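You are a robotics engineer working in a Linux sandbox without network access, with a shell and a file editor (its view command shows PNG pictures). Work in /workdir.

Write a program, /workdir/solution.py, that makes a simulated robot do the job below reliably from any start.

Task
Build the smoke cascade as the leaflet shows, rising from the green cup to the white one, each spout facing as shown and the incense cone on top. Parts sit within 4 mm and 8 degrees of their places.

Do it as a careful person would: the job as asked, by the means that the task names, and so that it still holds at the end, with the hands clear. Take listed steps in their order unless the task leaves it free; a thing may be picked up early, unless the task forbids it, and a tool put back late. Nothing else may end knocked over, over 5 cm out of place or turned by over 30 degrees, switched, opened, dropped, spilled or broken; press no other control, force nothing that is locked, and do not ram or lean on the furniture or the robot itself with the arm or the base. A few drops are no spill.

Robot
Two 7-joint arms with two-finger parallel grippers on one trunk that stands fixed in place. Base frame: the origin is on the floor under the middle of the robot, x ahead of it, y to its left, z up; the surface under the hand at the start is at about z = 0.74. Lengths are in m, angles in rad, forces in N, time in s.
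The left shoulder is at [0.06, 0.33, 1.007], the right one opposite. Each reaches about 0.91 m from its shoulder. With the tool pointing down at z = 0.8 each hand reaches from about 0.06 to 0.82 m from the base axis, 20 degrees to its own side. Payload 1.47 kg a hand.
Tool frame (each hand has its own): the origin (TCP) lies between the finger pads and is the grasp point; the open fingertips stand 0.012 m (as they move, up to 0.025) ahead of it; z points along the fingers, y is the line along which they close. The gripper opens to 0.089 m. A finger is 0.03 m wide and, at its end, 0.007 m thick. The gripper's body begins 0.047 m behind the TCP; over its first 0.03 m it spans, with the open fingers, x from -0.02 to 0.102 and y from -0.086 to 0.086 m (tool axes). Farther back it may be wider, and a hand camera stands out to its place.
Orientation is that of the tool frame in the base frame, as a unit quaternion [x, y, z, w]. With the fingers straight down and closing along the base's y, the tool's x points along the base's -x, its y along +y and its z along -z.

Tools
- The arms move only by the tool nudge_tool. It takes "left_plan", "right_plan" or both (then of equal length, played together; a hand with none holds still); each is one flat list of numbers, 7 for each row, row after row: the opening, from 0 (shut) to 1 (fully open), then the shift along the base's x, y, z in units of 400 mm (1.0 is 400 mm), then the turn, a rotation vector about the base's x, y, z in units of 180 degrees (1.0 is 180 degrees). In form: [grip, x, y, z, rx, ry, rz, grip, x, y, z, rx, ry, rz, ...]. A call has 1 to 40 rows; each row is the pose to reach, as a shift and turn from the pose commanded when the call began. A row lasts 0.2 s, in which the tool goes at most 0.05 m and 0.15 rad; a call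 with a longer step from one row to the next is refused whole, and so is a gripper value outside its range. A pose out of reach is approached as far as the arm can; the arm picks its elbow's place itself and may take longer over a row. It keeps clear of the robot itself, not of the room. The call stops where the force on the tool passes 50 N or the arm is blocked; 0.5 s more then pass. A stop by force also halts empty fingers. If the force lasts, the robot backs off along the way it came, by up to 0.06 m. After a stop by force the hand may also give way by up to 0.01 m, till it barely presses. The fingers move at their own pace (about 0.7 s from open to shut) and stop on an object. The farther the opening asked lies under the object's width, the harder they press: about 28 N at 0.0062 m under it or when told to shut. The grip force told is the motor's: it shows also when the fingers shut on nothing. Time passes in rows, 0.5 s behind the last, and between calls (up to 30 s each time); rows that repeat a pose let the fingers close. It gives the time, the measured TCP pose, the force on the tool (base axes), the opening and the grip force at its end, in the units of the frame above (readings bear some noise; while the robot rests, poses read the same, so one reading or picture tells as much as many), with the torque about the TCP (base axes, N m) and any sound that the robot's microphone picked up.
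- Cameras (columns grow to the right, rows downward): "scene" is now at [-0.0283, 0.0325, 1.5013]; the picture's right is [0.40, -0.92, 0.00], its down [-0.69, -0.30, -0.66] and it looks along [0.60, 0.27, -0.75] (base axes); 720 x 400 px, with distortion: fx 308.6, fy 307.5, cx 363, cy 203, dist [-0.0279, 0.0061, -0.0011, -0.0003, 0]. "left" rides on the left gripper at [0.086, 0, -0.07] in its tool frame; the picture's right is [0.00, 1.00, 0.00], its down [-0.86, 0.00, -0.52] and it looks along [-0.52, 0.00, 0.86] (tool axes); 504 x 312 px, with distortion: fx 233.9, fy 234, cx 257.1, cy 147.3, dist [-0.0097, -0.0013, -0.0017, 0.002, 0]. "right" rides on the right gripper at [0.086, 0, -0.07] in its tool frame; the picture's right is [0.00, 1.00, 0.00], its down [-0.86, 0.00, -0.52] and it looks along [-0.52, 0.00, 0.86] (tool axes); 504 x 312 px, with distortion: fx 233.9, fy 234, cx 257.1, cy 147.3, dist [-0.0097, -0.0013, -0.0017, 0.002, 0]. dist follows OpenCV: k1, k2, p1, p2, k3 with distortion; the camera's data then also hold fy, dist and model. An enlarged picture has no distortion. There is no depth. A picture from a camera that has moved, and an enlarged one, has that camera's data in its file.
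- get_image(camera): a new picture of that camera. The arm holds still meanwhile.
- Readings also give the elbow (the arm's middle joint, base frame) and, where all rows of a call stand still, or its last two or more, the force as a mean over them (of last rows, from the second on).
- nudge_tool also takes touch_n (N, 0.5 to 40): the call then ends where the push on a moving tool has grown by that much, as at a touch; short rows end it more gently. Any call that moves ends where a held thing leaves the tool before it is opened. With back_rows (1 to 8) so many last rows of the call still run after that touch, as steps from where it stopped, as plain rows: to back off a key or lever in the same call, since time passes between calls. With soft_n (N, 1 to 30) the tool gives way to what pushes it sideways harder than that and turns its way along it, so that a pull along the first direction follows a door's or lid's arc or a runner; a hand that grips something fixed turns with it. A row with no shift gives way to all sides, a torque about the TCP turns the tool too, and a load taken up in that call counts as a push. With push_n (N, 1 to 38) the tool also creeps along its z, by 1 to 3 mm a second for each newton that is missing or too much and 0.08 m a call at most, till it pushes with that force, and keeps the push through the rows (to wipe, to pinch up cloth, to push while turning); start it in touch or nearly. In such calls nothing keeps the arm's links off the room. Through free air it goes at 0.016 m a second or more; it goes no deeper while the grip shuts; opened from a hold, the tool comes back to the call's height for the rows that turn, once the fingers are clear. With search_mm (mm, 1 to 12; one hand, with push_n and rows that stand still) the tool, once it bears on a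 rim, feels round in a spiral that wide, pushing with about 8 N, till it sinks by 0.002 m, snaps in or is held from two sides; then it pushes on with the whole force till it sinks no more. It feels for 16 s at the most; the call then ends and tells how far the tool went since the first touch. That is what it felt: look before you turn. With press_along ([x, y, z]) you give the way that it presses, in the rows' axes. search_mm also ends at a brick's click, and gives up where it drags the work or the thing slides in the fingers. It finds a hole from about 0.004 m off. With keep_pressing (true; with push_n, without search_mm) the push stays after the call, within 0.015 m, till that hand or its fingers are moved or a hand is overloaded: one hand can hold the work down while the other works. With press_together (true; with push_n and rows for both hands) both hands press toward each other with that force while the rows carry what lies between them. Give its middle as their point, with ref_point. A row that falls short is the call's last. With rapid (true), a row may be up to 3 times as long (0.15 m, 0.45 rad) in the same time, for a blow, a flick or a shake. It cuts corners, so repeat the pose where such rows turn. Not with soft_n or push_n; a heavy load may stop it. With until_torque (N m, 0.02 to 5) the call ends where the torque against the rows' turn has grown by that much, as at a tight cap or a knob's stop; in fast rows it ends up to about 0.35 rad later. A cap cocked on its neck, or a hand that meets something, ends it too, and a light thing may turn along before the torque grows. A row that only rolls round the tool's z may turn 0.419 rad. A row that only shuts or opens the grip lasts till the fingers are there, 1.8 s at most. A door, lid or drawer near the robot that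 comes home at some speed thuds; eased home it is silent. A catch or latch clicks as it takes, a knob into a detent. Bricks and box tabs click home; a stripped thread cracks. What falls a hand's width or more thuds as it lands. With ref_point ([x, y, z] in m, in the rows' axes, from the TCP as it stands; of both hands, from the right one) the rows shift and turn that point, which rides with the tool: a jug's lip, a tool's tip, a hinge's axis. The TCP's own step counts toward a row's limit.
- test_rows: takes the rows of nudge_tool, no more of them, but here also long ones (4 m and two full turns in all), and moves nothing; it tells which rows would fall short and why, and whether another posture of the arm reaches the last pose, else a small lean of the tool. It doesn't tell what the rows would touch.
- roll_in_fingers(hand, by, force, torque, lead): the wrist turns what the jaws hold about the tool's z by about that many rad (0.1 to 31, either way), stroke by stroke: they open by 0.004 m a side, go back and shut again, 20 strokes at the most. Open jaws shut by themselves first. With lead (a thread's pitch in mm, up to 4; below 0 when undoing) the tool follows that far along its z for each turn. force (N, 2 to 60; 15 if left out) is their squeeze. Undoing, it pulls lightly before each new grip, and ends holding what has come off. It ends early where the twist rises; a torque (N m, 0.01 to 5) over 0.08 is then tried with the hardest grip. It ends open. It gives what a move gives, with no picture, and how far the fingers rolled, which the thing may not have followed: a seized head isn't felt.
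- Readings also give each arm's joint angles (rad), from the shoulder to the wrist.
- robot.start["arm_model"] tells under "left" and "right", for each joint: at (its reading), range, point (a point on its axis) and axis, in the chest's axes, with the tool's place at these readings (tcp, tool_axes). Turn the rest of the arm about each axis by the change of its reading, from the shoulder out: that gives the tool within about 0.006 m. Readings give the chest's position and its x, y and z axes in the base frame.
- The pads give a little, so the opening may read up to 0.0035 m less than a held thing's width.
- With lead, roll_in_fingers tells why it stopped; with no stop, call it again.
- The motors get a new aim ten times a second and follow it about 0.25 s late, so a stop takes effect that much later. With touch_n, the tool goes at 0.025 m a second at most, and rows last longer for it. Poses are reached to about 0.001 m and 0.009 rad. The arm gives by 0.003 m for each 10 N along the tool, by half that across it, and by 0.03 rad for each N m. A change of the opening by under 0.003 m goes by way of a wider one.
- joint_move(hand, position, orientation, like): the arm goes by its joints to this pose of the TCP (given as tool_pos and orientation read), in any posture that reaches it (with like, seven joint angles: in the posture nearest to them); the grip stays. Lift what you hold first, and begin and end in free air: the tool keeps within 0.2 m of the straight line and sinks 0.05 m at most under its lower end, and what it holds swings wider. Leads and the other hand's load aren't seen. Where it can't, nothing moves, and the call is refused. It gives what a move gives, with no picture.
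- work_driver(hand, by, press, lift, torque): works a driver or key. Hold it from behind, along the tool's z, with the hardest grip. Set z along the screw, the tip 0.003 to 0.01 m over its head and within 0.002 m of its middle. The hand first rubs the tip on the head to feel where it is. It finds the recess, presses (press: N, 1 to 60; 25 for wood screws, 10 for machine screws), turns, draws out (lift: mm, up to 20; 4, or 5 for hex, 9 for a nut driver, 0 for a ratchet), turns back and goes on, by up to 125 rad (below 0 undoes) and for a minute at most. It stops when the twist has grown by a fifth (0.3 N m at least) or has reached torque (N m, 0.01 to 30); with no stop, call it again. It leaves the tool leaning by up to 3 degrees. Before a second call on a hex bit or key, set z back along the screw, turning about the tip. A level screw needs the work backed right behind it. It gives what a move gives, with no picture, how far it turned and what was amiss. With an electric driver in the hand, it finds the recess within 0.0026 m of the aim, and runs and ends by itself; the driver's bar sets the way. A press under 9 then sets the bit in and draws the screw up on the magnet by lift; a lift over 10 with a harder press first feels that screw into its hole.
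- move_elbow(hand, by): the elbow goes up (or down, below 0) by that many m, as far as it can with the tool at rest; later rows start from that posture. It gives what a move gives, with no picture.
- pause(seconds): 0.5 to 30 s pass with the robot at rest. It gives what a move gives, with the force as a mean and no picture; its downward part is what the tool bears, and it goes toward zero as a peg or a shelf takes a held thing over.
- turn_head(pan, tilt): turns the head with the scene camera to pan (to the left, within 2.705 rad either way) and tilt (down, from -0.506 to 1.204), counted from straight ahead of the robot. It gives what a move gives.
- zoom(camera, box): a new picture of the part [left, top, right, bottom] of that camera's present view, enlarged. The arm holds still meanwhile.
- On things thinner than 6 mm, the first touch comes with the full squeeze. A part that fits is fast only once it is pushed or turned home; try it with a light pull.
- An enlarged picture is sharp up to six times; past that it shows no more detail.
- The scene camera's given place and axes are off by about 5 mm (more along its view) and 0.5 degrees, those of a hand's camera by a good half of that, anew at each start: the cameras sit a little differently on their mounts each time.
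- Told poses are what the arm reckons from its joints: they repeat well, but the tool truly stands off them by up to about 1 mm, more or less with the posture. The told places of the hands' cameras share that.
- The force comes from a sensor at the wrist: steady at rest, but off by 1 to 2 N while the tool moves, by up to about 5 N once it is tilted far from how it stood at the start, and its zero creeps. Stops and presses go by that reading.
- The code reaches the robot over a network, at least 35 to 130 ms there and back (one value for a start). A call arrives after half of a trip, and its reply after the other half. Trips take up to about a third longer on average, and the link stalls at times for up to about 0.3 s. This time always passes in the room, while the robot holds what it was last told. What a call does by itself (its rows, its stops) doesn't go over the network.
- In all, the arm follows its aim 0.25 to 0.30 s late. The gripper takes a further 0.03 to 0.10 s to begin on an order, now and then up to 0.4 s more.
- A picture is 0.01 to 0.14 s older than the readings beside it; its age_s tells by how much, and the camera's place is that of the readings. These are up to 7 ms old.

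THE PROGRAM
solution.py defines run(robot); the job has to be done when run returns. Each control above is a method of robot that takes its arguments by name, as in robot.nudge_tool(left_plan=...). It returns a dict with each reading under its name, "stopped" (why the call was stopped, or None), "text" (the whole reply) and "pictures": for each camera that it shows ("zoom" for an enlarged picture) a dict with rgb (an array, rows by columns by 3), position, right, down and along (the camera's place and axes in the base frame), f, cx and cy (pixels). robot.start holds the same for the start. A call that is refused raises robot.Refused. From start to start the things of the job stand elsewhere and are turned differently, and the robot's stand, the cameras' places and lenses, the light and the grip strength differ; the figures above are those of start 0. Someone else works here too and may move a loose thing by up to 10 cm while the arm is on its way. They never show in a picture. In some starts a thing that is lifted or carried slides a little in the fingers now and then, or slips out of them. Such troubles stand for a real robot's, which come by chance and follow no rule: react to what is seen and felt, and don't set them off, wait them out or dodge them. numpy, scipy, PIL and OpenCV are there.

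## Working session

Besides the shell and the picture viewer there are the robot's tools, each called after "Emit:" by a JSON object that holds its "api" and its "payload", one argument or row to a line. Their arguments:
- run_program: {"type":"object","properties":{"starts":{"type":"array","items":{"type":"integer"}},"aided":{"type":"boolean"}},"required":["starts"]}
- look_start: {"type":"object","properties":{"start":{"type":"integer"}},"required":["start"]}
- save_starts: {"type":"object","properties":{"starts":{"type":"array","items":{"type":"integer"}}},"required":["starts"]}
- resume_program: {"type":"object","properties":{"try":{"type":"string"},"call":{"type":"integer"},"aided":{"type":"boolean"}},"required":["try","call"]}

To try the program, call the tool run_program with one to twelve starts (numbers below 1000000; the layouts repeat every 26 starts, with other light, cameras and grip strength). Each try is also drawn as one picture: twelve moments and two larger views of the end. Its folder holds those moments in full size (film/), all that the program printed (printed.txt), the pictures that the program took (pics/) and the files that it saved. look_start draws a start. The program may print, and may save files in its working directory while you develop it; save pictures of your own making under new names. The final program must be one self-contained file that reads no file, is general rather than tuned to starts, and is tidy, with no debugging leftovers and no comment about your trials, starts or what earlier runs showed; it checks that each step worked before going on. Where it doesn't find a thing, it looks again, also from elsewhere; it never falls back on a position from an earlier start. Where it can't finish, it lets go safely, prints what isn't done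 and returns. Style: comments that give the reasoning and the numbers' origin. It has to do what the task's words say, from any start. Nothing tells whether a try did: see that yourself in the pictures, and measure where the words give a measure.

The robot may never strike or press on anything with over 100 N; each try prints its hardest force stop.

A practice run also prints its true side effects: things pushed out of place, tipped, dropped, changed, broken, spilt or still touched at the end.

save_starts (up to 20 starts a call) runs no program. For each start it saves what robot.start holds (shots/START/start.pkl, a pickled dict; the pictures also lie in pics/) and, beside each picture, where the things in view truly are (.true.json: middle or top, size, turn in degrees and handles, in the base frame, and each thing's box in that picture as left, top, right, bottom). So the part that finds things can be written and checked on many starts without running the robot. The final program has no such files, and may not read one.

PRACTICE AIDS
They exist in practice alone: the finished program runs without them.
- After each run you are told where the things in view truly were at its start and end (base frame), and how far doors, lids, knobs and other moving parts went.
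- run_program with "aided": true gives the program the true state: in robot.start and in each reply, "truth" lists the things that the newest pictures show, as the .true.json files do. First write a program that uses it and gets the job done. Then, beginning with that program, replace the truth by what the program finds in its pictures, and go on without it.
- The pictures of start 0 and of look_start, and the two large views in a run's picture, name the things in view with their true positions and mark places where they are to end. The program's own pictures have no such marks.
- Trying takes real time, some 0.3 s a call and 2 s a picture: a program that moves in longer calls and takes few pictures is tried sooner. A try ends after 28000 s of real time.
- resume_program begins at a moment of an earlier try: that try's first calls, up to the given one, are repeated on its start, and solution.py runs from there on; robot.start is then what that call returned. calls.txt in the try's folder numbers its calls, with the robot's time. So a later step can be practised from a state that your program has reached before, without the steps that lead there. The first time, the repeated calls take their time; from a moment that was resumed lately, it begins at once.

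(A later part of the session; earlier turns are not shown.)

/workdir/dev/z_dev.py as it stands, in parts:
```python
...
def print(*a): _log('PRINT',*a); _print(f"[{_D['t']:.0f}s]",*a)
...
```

Emit:
{"api": "run_program", "payload": {
  "starts": [161,162,163,164,165,166,167,168,169,170,171,172],
  "aided": false
}}

```text
start 161: the program ran to its end; ended at 519 s after 365 calls; force stops 0; side effects: none; picture: runs/060_start161/film.png
truly, at the start (base frame, m): black basin middle [0.61, -0.031, 0.753], turned 32.0 degrees; shortest stem middle [0.694, 0.264, 0.773], turned -97.0 degrees; green spouted cup middle [0.616, -0.234, 0.756], turned -12.0 degrees; short stem middle [0.705, 0.355, 0.785], turned -97.0 degrees; yellow spouted cup middle [0.588, 0.342, 0.756], turned 157.0 degrees; long stem middle [0.688, 0.218, 0.797], turned -97.0 degrees; blue spouted cup middle [0.522, -0.197, 0.756], turned 15.0 degrees; longest stem middle [0.7, 0.309, 0.809], turned -97.0 degrees; white spouted cup middle [0.507, 0.221, 0.756], turned -67.0 degrees; brass cone collar middle [0.611, 0.17, 0.753], turned 38.0 degrees; incense cone middle [0.577, -0.301, 0.758], turned -8.0 degrees; raw paste bar middle [0.452, 0.845, 0.746], turned -90.0 degrees; raw paste bar middle [0.499, 0.845, 0.746], turned -90.0 degrees; raw paste bar middle [0.405, 0.845, 0.746], turned -90.0 degrees; raw paste bar middle [0.546, 0.845, 0.746], turned -90.0 degrees; wooden punch middle [0.595, 0.845, 0.756], turned -90.0 degrees
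truly, at the end (base frame, m): black basin middle [0.609, -0.028, 0.753], turned 32.0 degrees; shortest stem middle [0.656, -0.021, 0.773], turned -149.0 degrees; green spouted cup middle [0.66, -0.026, 0.803], turned -58.0 degrees; short stem middle [0.619, -0.043, 0.785], turned 32.0 degrees; yellow spouted cup middle [0.624, -0.04, 0.827], turned 32.0 degrees; long stem middle [0.596, -0.006, 0.797], turned 121.0 degrees; blue spouted cup middle [0.599, -0.011, 0.851], turned -58.0 degrees; longest stem middle [0.559, -0.029, 0.809], turned 122.0 degrees; white spouted cup middle [0.564, -0.026, 0.875], turned 32.0 degrees; brass cone collar middle [0.559, -0.029, 0.89], turned 25.0 degrees; incense cone middle [0.56, -0.029, 0.916], turned 24.0 degrees
Trying again: the green cup has slipped out of the fingers.
The smoke cascade is built.

start 162: the program ran to its end; ended at 452 s after 325 calls; force stops 0; side effects: none; picture: runs/060_start162/film.png
truly, at the start (base frame, m): black basin middle [0.549, 0.076, 0.753], turned -85.0 degrees; shortest stem middle [0.645, 0.277, 0.773], turned -90.0 degrees; green spouted cup middle [0.582, -0.078, 0.756], turned -105.0 degrees; short stem middle [0.645, 0.369, 0.785], turned -90.0 degrees; yellow spouted cup middle [0.628, 0.465, 0.756], turned -154.0 degrees; long stem middle [0.645, 0.231, 0.797], turned -90.0 degrees; blue spouted cup middle [0.402, 0.079, 0.756], turned -102.0 degrees; longest stem middle [0.645, 0.323, 0.809], turned -90.0 degrees; white spouted cup middle [0.552, 0.283, 0.756], turned -73.0 degrees; brass cone collar middle [0.802, -0.201, 0.753], turned 4.0 degrees; incense cone middle [0.47, -0.196, 0.758], turned 32.0 degrees; stem holder middle [0.645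, 0.3, 0.752], turned -90.0 degrees; leaflet middle [0.786, 0.099, 0.873], turned -91.0 degrees
truly, at the end (base frame, m): black basin middle [0.549, 0.077, 0.753], turned -85.0 degrees; shortest stem middle [0.534, 0.031, 0.773], turned -85.0 degrees; green spouted cup middle [0.528, 0.03, 0.803], turned -175.0 degrees; short stem middle [0.531, 0.075, 0.785], turned 95.0 degrees; yellow spouted cup middle [0.532, 0.069, 0.827], turned -86.0 degrees; long stem middle [0.575, 0.079, 0.797], turned -175.0 degrees; blue spouted cup middle [0.568, 0.079, 0.851], turned -175.0 degrees; longest stem middle [0.571, 0.122, 0.809], turned 5.0 degrees; white spouted cup middle [0.572, 0.116, 0.875], turned -86.0 degrees; brass cone collar middle [0.571, 0.122, 0.89], turned 60.0 degrees; incense cone middle [0.572, 0.122, 0.916], turned 59.0 degrees
The smoke cascade is built.

start 163: the program ran to its end; ended at 521 s after 371 calls; force stops 0; side effects: none; picture: runs/060_start163/film.png
truly, at the start (base frame, m): black basin middle [0.566, 0.049, 0.753], turned 107.0 degrees; shortest stem middle [0.644, 0.259, 0.773], turned -120.0 degrees; green spouted cup middle [0.617, -0.211, 0.756], turned -166.0 degrees; short stem middle [0.69, 0.339, 0.785], turned -120.0 degrees; yellow spouted cup middle [0.508, 0.3, 0.756], turned 0.0 degrees; long stem middle [0.621, 0.219, 0.797], turned -120.0 degrees; blue spouted cup middle [0.758, -0.261, 0.756], turned -9.0 degrees; longest stem middle [0.667, 0.299, 0.809], turned -120.0 degrees; white spouted cup middle [0.551, 0.453, 0.756], turned -126.0 degrees; brass cone collar middle [0.505, -0.14, 0.753], turned 9.0 degrees; incense cone middle [0.711, -0.015, 0.758], turned 49.0 degrees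; raw paste bar middle [0.405, 0.895, 0.746], turned -90.0 degrees; raw paste bar middle [0.452, 0.895, 0.746], turned -90.0 degrees; raw paste bar middle [0.499, 0.895, 0.746], turned -90.0 degrees; raw paste bar middle [0.546, 0.895, 0.746], turned -90.0 degrees
truly, at the end (base frame, m): black basin middle [0.566, 0.049, 0.753], turned 107.0 degrees; shortest stem middle [0.571, 0.096, 0.773], turned -73.0 degrees; green spouted cup middle [0.576, 0.098, 0.803], turned 17.0 degrees; short stem middle [0.583, 0.054, 0.785], turned 107.0 degrees; yellow spouted cup middle [0.581, 0.06, 0.827], turned 107.0 degrees; long stem middle [0.541, 0.042, 0.797], turned 16.0 degrees; blue spouted cup middle [0.547, 0.044, 0.851], turned 16.0 degrees; longest stem middle [0.553, 0.0, 0.809], turned -164.0 degrees; white spouted cup middle [0.552, 0.005, 0.875], turned 107.0 degrees; brass cone collar middle [0.555, -0.001, 0.89], turned 26.0 degrees; incense cone middle [0.555, -0.001, 0.916], turned -24.0 degrees
Trying again: the blue cup has slipped out of the fingers.
The smoke cascade is built.

start 164: the program ran to its end; ended at 423 s after 329 calls; force stops 0; side effects: none; picture: runs/060_start164/film.png
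truly, at the start (base frame, m): black basin middle [0.566, -0.035, 0.753], turned -28.0 degrees; shortest stem middle [0.608, 0.195, 0.773], turned -93.0 degrees; green spouted cup middle [0.674, -0.346, 0.756], turned 147.0 degrees; short stem middle [0.613, 0.287, 0.785], turned -93.0 degrees; yellow spouted cup middle [0.478, 0.306, 0.756], turned -24.0 degrees; long stem middle [0.605, 0.149, 0.797], turned -93.0 degrees; blue spouted cup middle [0.386, -0.057, 0.756], turned -28.0 degrees; longest stem middle [0.61, 0.241, 0.809], turned -93.0 degrees; white spouted cup middle [0.553, 0.402, 0.756], turned -65.0 degrees; brass cone collar middle [0.579, -0.248, 0.753], turned 141.0 degrees; incense cone middle [0.391, -0.226, 0.758], turned 178.0 degrees; stem holder middle [0.609, 0.218, 0.752], turned -93.0 degrees; leaflet middle [0.81, 0.085, 0.873], turned -89.0 degrees
truly, at the end (base frame, m): black basin middle [0.566, -0.035, 0.753], turned -28.0 degrees; shortest stem middle [0.596, -0.072, 0.773], turned -118.0 degrees; green spouted cup middle [0.593, -0.078, 0.803], turned -117.0 degrees; short stem middle [0.557, -0.051, 0.785], turned -28.0 degrees; yellow spouted cup middle [0.563, -0.054, 0.827], turned -27.0 degrees; long stem middle [0.578, -0.013, 0.797], turned -28.0 degrees; blue spouted cup middle [0.575, -0.018, 0.851], turned -118.0 degrees; longest stem middle [0.539, 0.009, 0.809], turned -28.0 degrees; white spouted cup middle [0.544, 0.006, 0.875], turned -27.0 degrees; brass cone collar middle [0.538, 0.008, 0.89], turned 159.0 degrees; incense cone middle [0.539, 0.009, 0.916], turned -142.0 degrees
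The smoke cascade is built.

start 165: the program ran to its end; ended at 480 s after 340 calls; force stops 0; side effects: none; picture: runs/060_start165/film.png
truly, at the start (base frame, m): black basin middle [0.662, 0.067, 0.753], turned -93.0 degrees; shortest stem middle [0.677, 0.296, 0.773], turned -93.0 degrees; green spouted cup middle [0.662, -0.128, 0.756], turned -84.0 degrees; short stem middle [0.682, 0.388, 0.785], turned -93.0 degrees; yellow spouted cup middle [0.506, 0.254, 0.756], turned -25.0 degrees; long stem middle [0.675, 0.25, 0.797], turned -93.0 degrees; blue spouted cup middle [0.504, 0.113, 0.756], turned -117.0 degrees; longest stem middle [0.68, 0.342, 0.809], turned -93.0 degrees; white spouted cup middle [0.507, 0.425, 0.756], turned 100.0 degrees; brass cone collar middle [0.535, -0.208, 0.753], turned 37.0 degrees; incense cone middle [0.64, -0.213, 0.758], turned 22.0 degrees; raw paste bar middle [0.405, 0.895, 0.746], turned -90.0 degrees; raw paste bar middle [0.452, 0.895, 0.746], turned -90.0 degrees; raw paste bar middle [0.499, 0.895, 0.746], turned -90.0 degrees
truly, at the end (base frame, m): black basin middle [0.662, 0.067, 0.753], turned -93.0 degrees; shortest stem middle [0.642, 0.024, 0.773], turned -93.0 degrees; green spouted cup middle [0.635, 0.025, 0.803], turned 177.0 degrees; short stem middle [0.644, 0.068, 0.785], turned -93.0 degrees; yellow spouted cup middle [0.644, 0.062, 0.827], turned -94.0 degrees; long stem middle [0.688, 0.065, 0.797], turned -4.0 degrees; blue spouted cup middle [0.682, 0.066, 0.851], turned 177.0 degrees; longest stem middle [0.69, 0.109, 0.809], turned -3.0 degrees; white spouted cup middle [0.69, 0.103, 0.875], turned -93.0 degrees; brass cone collar middle [0.691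, 0.109, 0.89], turned 57.0 degrees; incense cone middle [0.692, 0.108, 0.916], turned 41.0 degrees
The smoke cascade is built.

start 166: the program ran to its end; ended at 473 s after 350 calls; force stops 0; side effects: none; picture: runs/060_start166/film.png
truly, at the start (base frame, m): black basin middle [0.497, -0.009, 0.753], turned -179.0 degrees; shortest stem middle [0.471, 0.181, 0.773], turned -79.0 degrees; green spouted cup middle [0.343, -0.058, 0.756], turned 72.0 degrees; short stem middle [0.453, 0.271, 0.785], turned -79.0 degrees; yellow spouted cup middle [0.369, 0.219, 0.756], turned 109.0 degrees; long stem middle [0.48, 0.136, 0.797], turned -79.0 degrees; blue spouted cup middle [0.435, -0.27, 0.756], turned -36.0 degrees; longest stem middle [0.462, 0.226, 0.809], turned -79.0 degrees; white spouted cup middle [0.693, 0.349, 0.756], turned 98.0 degrees; brass cone collar middle [0.296, -0.298, 0.753], turned -179.0 degrees; incense cone middle [0.328, -0.178, 0.758], turned 10.0 degrees; stem holder middle [0.467, 0.204, 0.752], turned -79.0 degrees; leaflet middle [0.708, -0.002, 0.873], turned -92.0 degrees
truly, at the end (base frame, m): black basin middle [0.497, -0.009, 0.753], turned -179.0 degrees; shortest stem middle [0.453, 0.008, 0.773], turned 0.0 degrees; green spouted cup middle [0.454, 0.014, 0.803], turned 87.0 degrees; short stem middle [0.497, 0.009, 0.785], turned 1.0 degrees; yellow spouted cup middle [0.491, 0.008, 0.827], turned -179.0 degrees; long stem middle [0.498, -0.035, 0.797], turned -179.0 degrees; blue spouted cup middle [0.498, -0.029, 0.851], turned 91.0 degrees; longest stem middle [0.542, -0.034, 0.809], turned -89.0 degrees; white spouted cup middle [0.536, -0.034, 0.875], turned -180.0 degrees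; brass cone collar middle [0.543, -0.035, 0.89], turned -156.0 degrees; incense cone middle [0.543, -0.034, 0.916], turned 34.0 degrees
Trying again: the blue cup has slipped out of the fingers.
The smoke cascade is built.

start 167: the program ran to its end; ended at 537 s after 366 calls; force stops 0; side effects: none; picture: runs/060_start167/film.png
truly, at the start (base frame, m): black basin middle [0.695, 0.015, 0.753], turned -90.0 degrees; shortest stem middle [0.728, 0.229, 0.773], turned -80.0 degrees; green spouted cup middle [0.754, -0.293, 0.756], turned 16.0 degrees; short stem middle [0.712, 0.32, 0.785], turned -80.0 degrees; yellow spouted cup middle [0.526, 0.104, 0.756], turned -53.0 degrees; long stem middle [0.737, 0.184, 0.797], turned -80.0 degrees; blue spouted cup middle [0.7, -0.145, 0.756], turned 84.0 degrees; longest stem middle [0.72, 0.274, 0.809], turned -80.0 degrees; white spouted cup middle [0.615, 0.222, 0.756], turned 103.0 degrees; brass cone collar middle [0.659, -0.267, 0.753], turned 118.0 degrees; incense cone middle [0.557, -0.096, 0.758], turned -37.0 degrees; raw paste bar middle [0.455, 0.845, 0.746], turned -90.0 degrees; raw paste bar middle [0.502, 0.845, 0.746], turned -90.0 degrees; raw paste bar middle [0.549, 0.845, 0.746], turned -90.0 degrees; raw paste bar middle [0.596, 0.845, 0.746], turned -90.0 degrees; wooden punch middle [0.645, 0.845, 0.756], turned -90.0 degrees
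truly, at the end (base frame, m): black basin middle [0.695, 0.015, 0.753], turned -90.0 degrees; shortest stem middle [0.677, -0.029, 0.773], turned 0.0 degrees; green spouted cup middle [0.67, -0.028, 0.803], turned -180.0 degrees; short stem middle [0.677, 0.015, 0.785], turned -90.0 degrees; yellow spouted cup middle [0.677, 0.009, 0.827], turned -91.0 degrees; long stem middle [0.721, 0.015, 0.797], turned -1.0 degrees; blue spouted cup middle [0.715, 0.015, 0.851], turned 179.0 degrees; longest stem middle [0.721, 0.059, 0.809], turned -91.0 degrees; white spouted cup middle [0.721, 0.053, 0.875], turned -91.0 degrees; brass cone collar middle [0.722, 0.058, 0.89], turned -118.0 degrees; incense cone middle [0.722, 0.058, 0.916], turned -14.0 degrees
Trying again: the collar has slipped out of the fingers.
The smoke cascade is built.

start 168: the program ran to its end; ended at 515 s after 364 calls; force stops 0; side effects: none; picture: runs/060_start168/film.png
truly, at the start (base frame, m): black basin middle [0.554, 0.107, 0.753], turned -150.0 degrees; shortest stem middle [0.673, 0.326, 0.773], turned -87.0 degrees; green spouted cup middle [0.638, -0.226, 0.756], turned -13.0 degrees; short stem middle [0.669, 0.418, 0.785], turned -87.0 degrees; yellow spouted cup middle [0.542, 0.342, 0.756], turned 75.0 degrees; long stem middle [0.675, 0.28, 0.797], turned -87.0 degrees; blue spouted cup middle [0.543, -0.294, 0.756], turned -128.0 degrees; longest stem middle [0.671, 0.372, 0.809], turned -87.0 degrees; white spouted cup middle [0.502, 0.461, 0.756], turned 50.0 degrees; brass cone collar middle [0.509, -0.167, 0.753], turned 0.0 degrees; incense cone middle [0.707, -0.037, 0.758], turned 84.0 degrees
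truly, at the end (base frame, m): black basin middle [0.554, 0.107, 0.753], turned -150.0 degrees; shortest stem middle [0.507, 0.1, 0.773], turned -149.0 degrees; green spouted cup middle [0.504, 0.106, 0.803], turned 121.0 degrees; yellow spouted cup middle [0.54, 0.119, 0.827], turned -149.0 degrees; long stem middle [0.567, 0.084, 0.797], turned 120.0 degrees; blue spouted cup middle [0.564, 0.09, 0.851], turned 120.0 degrees; longest stem middle [0.606, 0.107, 0.809], turned -60.0 degrees; white spouted cup middle [0.601, 0.103, 0.875], turned -150.0 degrees; brass cone collar middle [0.606, 0.106, 0.89], turned 30.0 degrees; incense cone middle [0.607, 0.106, 0.916], turned 92.0 degrees
Trying again: the fingers shut to 49.5 mm and missed the green cup.
The smoke cascade is built.

start 169: the program ran to its end; ended at 560 s after 365 calls; force stops 0; side effects: none; picture: runs/060_start169/film.png
truly, at the start (base frame, m): black basin middle [0.632, 0.025, 0.753], turned -99.0 degrees; shortest stem middle [0.714, 0.228, 0.773], turned -85.0 degrees; green spouted cup middle [0.672, -0.267, 0.756], turned -158.0 degrees; short stem middle [0.706, 0.32, 0.785], turned -85.0 degrees; yellow spouted cup middle [0.637, -0.154, 0.756], turned 85.0 degrees; long stem middle [0.718, 0.182, 0.797], turned -85.0 degrees; blue spouted cup middle [0.686, -0.406, 0.756], turned -172.0 degrees; longest stem middle [0.71, 0.274, 0.809], turned -85.0 degrees; white spouted cup middle [0.571, 0.186, 0.756], turned 119.0 degrees; brass cone collar middle [0.475, -0.169, 0.753], turned -53.0 degrees; incense cone middle [0.781, 0.016, 0.758], turned 59.0 degrees; raw paste bar middle [0.502, 0.845, 0.746], turned -90.0 degrees; raw paste bar middle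 [0.455, 0.845, 0.746], turned -90.0 degrees; raw paste bar middle [0.549, 0.845, 0.746], turned -90.0 degrees; raw paste bar middle [0.596, 0.845, 0.746], turned -90.0 degrees; wooden punch middle [0.645, 0.845, 0.756], turned -90.0 degrees
truly, at the end (base frame, m): black basin middle [0.632, 0.025, 0.753], turned -99.0 degrees; shortest stem middle [0.606, -0.015, 0.773], turned -99.0 degrees; green spouted cup middle [0.6, -0.014, 0.803], turned 171.0 degrees; short stem middle [0.614, 0.028, 0.785], turned 81.0 degrees; yellow spouted cup middle [0.613, 0.022, 0.827], turned -99.0 degrees; long stem middle [0.657, 0.021, 0.797], turned -100.0 degrees; blue spouted cup middle [0.651, 0.022, 0.851], turned 170.0 degrees; longest stem middle [0.664, 0.064, 0.809], turned -9.0 degrees; white spouted cup middle [0.663, 0.059, 0.875], turned -100.0 degrees; brass cone collar middle [0.665, 0.064, 0.89], turned -31.0 degrees; incense cone middle [0.665, 0.063, 0.916], turned 70.0 degrees
The smoke cascade is built.

start 170: the program ran to its end; ended at 480 s after 352 calls; force stops 0; side effects: none; picture: runs/060_start170/film.png
truly, at the start (base frame, m): black basin middle [0.621, 0.029, 0.753], turned -100.0 degrees; shortest stem middle [0.643, 0.226, 0.773], turned -93.0 degrees; green spouted cup middle [0.538, -0.281, 0.756], turned -101.0 degrees; short stem middle [0.647, 0.318, 0.785], turned -93.0 degrees; yellow spouted cup middle [0.546, 0.205, 0.756], turned -115.0 degrees; long stem middle [0.641, 0.181, 0.797], turned -93.0 degrees; blue spouted cup middle [0.508, -0.163, 0.756], turned -79.0 degrees; longest stem middle [0.645, 0.272, 0.809], turned -93.0 degrees; white spouted cup middle [0.485, 0.356, 0.756], turned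 86.0 degrees; brass cone collar middle [0.736, -0.212, 0.753], turned -61.0 degrees; incense cone middle [0.654, -0.364, 0.758], turned 103.0 degrees; raw paste bar middle [0.452, 0.845, 0.746], turned -90.0 degrees; raw paste bar middle [0.499, 0.845, 0.746], turned -90.0 degrees; raw paste bar middle [0.405, 0.845, 0.746], turned -90.0 degrees; raw paste bar middle [0.546, 0.845, 0.746], turned -90.0 degrees; wooden punch middle [0.595, 0.845, 0.756], turned -90.0 degrees
truly, at the end (base frame, m): black basin middle [0.62, 0.029, 0.753], turned -100.0 degrees; shortest stem middle [0.595, -0.011, 0.773], turned -101.0 degrees; green spouted cup middle [0.589, -0.01, 0.803], turned 169.0 degrees; short stem middle [0.603, 0.032, 0.785], turned -100.0 degrees; yellow spouted cup middle [0.602, 0.026, 0.827], turned -100.0 degrees; long stem middle [0.646, 0.024, 0.797], turned 170.0 degrees; blue spouted cup middle [0.64, 0.025, 0.851], turned 170.0 degrees; longest stem middle [0.654, 0.068, 0.809], turned -11.0 degrees; white spouted cup middle [0.653, 0.062, 0.875], turned -100.0 degrees; brass cone collar middle [0.654, 0.067, 0.89], turned -1.0 degrees; incense cone middle [0.655, 0.068, 0.916], turned 138.0 degrees
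The smoke cascade is built.

start 171: the program ran to its end; ended at 544 s after 374 calls; force stops 0; side effects: none; picture: runs/060_start171/film.png
truly, at the start (base frame, m): black basin middle [0.696, 0.088, 0.753], turned -98.0 degrees; shortest stem middle [0.724, 0.328, 0.773], turned -88.0 degrees; green spouted cup middle [0.679, -0.193, 0.756], turned 151.0 degrees; short stem middle [0.721, 0.42, 0.785], turned -88.0 degrees; yellow spouted cup middle [0.53, 0.026, 0.756], turned -172.0 degrees; long stem middle [0.725, 0.282, 0.797], turned -88.0 degrees; blue spouted cup middle [0.701, -0.089, 0.756], turned 115.0 degrees; longest stem middle [0.723, 0.374, 0.809], turned -88.0 degrees; white spouted cup middle [0.592, 0.44, 0.756], turned 19.0 degrees; brass cone collar middle [0.525, -0.045, 0.753], turned -169.0 degrees; incense cone middle [0.768, -0.117, 0.758], turned 129.0 degrees
truly, at the end (base frame, m): black basin middle [0.695, 0.088, 0.753], turned -99.0 degrees; green spouted cup middle [0.665, 0.048, 0.803], turned 171.0 degrees; short stem middle [0.677, 0.091, 0.785], turned -99.0 degrees; yellow spouted cup middle [0.676, 0.084, 0.827], turned -99.0 degrees; long stem middle [0.721, 0.084, 0.797], turned -99.0 degrees; blue spouted cup middle [0.715, 0.085, 0.851], turned 171.0 degrees; longest stem middle [0.727, 0.128, 0.809], turned 81.0 degrees; white spouted cup middle [0.726, 0.122, 0.875], turned -99.0 degrees; brass cone collar middle [0.727, 0.127, 0.89], turned -80.0 degrees; incense cone middle [0.728, 0.127, 0.916], turned 163.0 degrees
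Trying again: the white cup has slipped out of the fingers.
The smoke cascade is built.

start 172: the program ran to its end; ended at 420 s after 320 calls; force stops 0; side effects: none; picture: runs/060_start172/film.png
truly, at the start (base frame, m): black basin middle [0.503, 0.448, 0.753], turned -34.0 degrees; shortest stem middle [0.378, 0.659, 0.773], turned -47.0 degrees; green spouted cup middle [0.658, 0.103, 0.756], turned -71.0 degrees; short stem middle [0.315, 0.726, 0.785], turned -47.0 degrees; yellow spouted cup middle [0.364, 0.352, 0.756], turned 57.0 degrees; long stem middle [0.409, 0.625, 0.797], turned -47.0 degrees; blue spouted cup middle [0.656, 0.342, 0.756], turned -63.0 degrees; longest stem middle [0.346, 0.692, 0.809], turned -47.0 degrees; brass cone collar middle [0.704, 0.176, 0.753], turned 45.0 degrees; incense cone middle [0.543, 0.234, 0.758], turned 168.0 degrees; leaflet middle [0.636, 0.649, 0.873], turned -46.0 degrees; stem holder middle [0.362, 0.675, 0.752], turned -47.0 degrees
truly, at the end (base frame, m): black basin middle [0.503, 0.447, 0.753], turned -34.0 degrees; shortest stem middle [0.529, 0.408, 0.773], turned -34.0 degrees; green spouted cup middle [0.526, 0.403, 0.803], turned -125.0 degrees; short stem middle [0.493, 0.432, 0.785], turned 146.0 degrees; yellow spouted cup middle [0.498, 0.429, 0.827], turned -34.0 degrees; long stem middle [0.517, 0.469, 0.797], turned 56.0 degrees; blue spouted cup middle [0.514, 0.464, 0.851], turned -124.0 degrees; longest stem middle [0.481, 0.494, 0.809], turned 56.0 degrees; white spouted cup middle [0.486, 0.49, 0.875], turned -34.0 degrees; brass cone collar middle [0.482, 0.494, 0.89], turned 80.0 degrees; incense cone middle [0.482, 0.494, 0.916], turned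 -159.0 degrees; stem holder middle [0.362, 0.675, 0.752], turned -47.0 degrees
The smoke cascade is built.
```

```bash
cd /workdir/dev; ls ../runs/060_start166 | head; cat > chk.py <<'EOF'
import numpy as np,sys
# start: basin x y yaw | then x y yaw for stem,cup x4 (None if hidden) | collar x y | cone x y   (mm, deg)
N=None
D={
161:[(609,-28,32),(656,-21,-149),(660,-26,-58),(619,-43,32),(624,-40,32),(596,-6,121),(599,-11,-58),(559,-29,122),(564,-26,32),(559,-29),(560,-29)],
162:[(549,77,-85),(534,31,-85),(528,30,-175),(531,75,95),(532,69,-86),(575,79,-175),(568,79,-175),(571,122,5),(572,116,-86),(571,122),(572,122)],
163:[(566,49,107),(571,96,-73),(576,98,17),(583,54,107),(581,60,107),(541,42,16),(547,44,16),(553,0,-164),(552,5,107),(555,-1),(555,-1)],
164:[(566,-35,-28),(596,-72,-118),(593,-78,-117),(557,-51,-28),(563,-54,-27),(578,-13,-28),(575,-18,-118),(539,9,-28),(544,6,-27),(538,8),(539,9)],
165:[(662,67,-93),(642,24,-93),(635,25,177),(644,68,-93),(644,62,-94),(688,65,-4),(682,66,177),(690,109,-3),(690,103,-93),(691,109),(692,108)],
166:[(497,-9,-179),(453,8,0),(454,14,87),(497,9,1),(491,8,-179),(498,-35,-179),(498,-29,91),(542,-34,-89),(536,-34,-180),(543,-35),(543,-34)],
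167:[(695,15,-90),(677,-29,0),(670,-28,-180),(677,15,-90),(677,9,-91),(721,15,-1),(715,15,179),(721,59,-91),(721,53,-91),(722,58),(722,58)],
168:[(554,107,-150),(507,100,-149),(504,106,121),N,(540,119,-149),(567,84,120),(564,90,120),(606,107,-60),(601,103,-150),(606,106),(607,106)],
169:[(632,25,-99),(606,-15,-99),(600,-14,171),(614,28,81),(613,22,-99),(657,21,-100),(651,22,170),(664,64,-9),(663,59,-100),(665,64),(665,63)],
170:[(620,29,-100),(595,-11,-101),(589,-10,169),(603,32,-100),(602,26,-100),(646,24,170),(640,25,170),(654,68,-11),(653,62,-100),(654,67),(655,68)],
171:[(695,88,-99),N,(665,48,171),(677,91,-99),(676,84,-99),(721,84,-99),(715,85,171),(727,128,81),(726,122,-99),(727,127),(728,127)],
172:[(503,447,-34),(529,408,-34),(526,403,-125),(493,432,146),(498,429,-34),(517,469,56),(514,464,-124),(481,494,56),(486,490,-34),(482,494),(482,494)],
}
S=[(44,-18),(0,-18),(0,26),(-44,26)]; Y=[-90,0,-90,0]
R=lambda a:np.array([[np.cos(np.radians(a)),-np.sin(np.radians(a))],[np.sin(np.radians(a)),np.cos(np.radians(a))]])
w=lambda a,p:abs((a+p/2)%p-p/2)
for k,d in D.items():
    b=np.array(d[0][:2]); a=d[0][2]; e=[];t=[]
    for i in range(4):
        p=b+R(a)@S[i]; s,c=d[1+2*i],d[2+2*i]
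        if s: e.append(np.hypot(*(s[:2]-p))); t.append(w(s[2]-a,90))
        e.append(np.hypot(*(c[:2]-p-R(a+Y[i])@(6,0)))); t.append(w(c[2]-a-Y[i],360))   # the spout puts a cup's box middle 6 mm off its axis
    e+= [np.hypot(*(np.array(q)-p)) for q in d[9:]]
    print(k,f"worst {max(e):.1f} mm {max(t):.0f} deg")
EOF
python3 chk.py
```

```text
calls.txt
film
film.png
pics
printed.txt
solution.py
161 worst 2.1 mm 1 deg
162 worst 1.4 mm 1 deg
163 worst 1.2 mm 1 deg
164 worst 1.5 mm 1 deg
165 worst 2.3 mm 1 deg
166 worst 1.7 mm 4 deg
167 worst 1.4 mm 1 deg
168 worst 2.0 mm 1 deg
169 worst 1.6 mm 1 deg
170 worst 1.8 mm 1 deg
171 worst 0.9 mm 0 deg
172 worst 1.3 mm 1 deg
```

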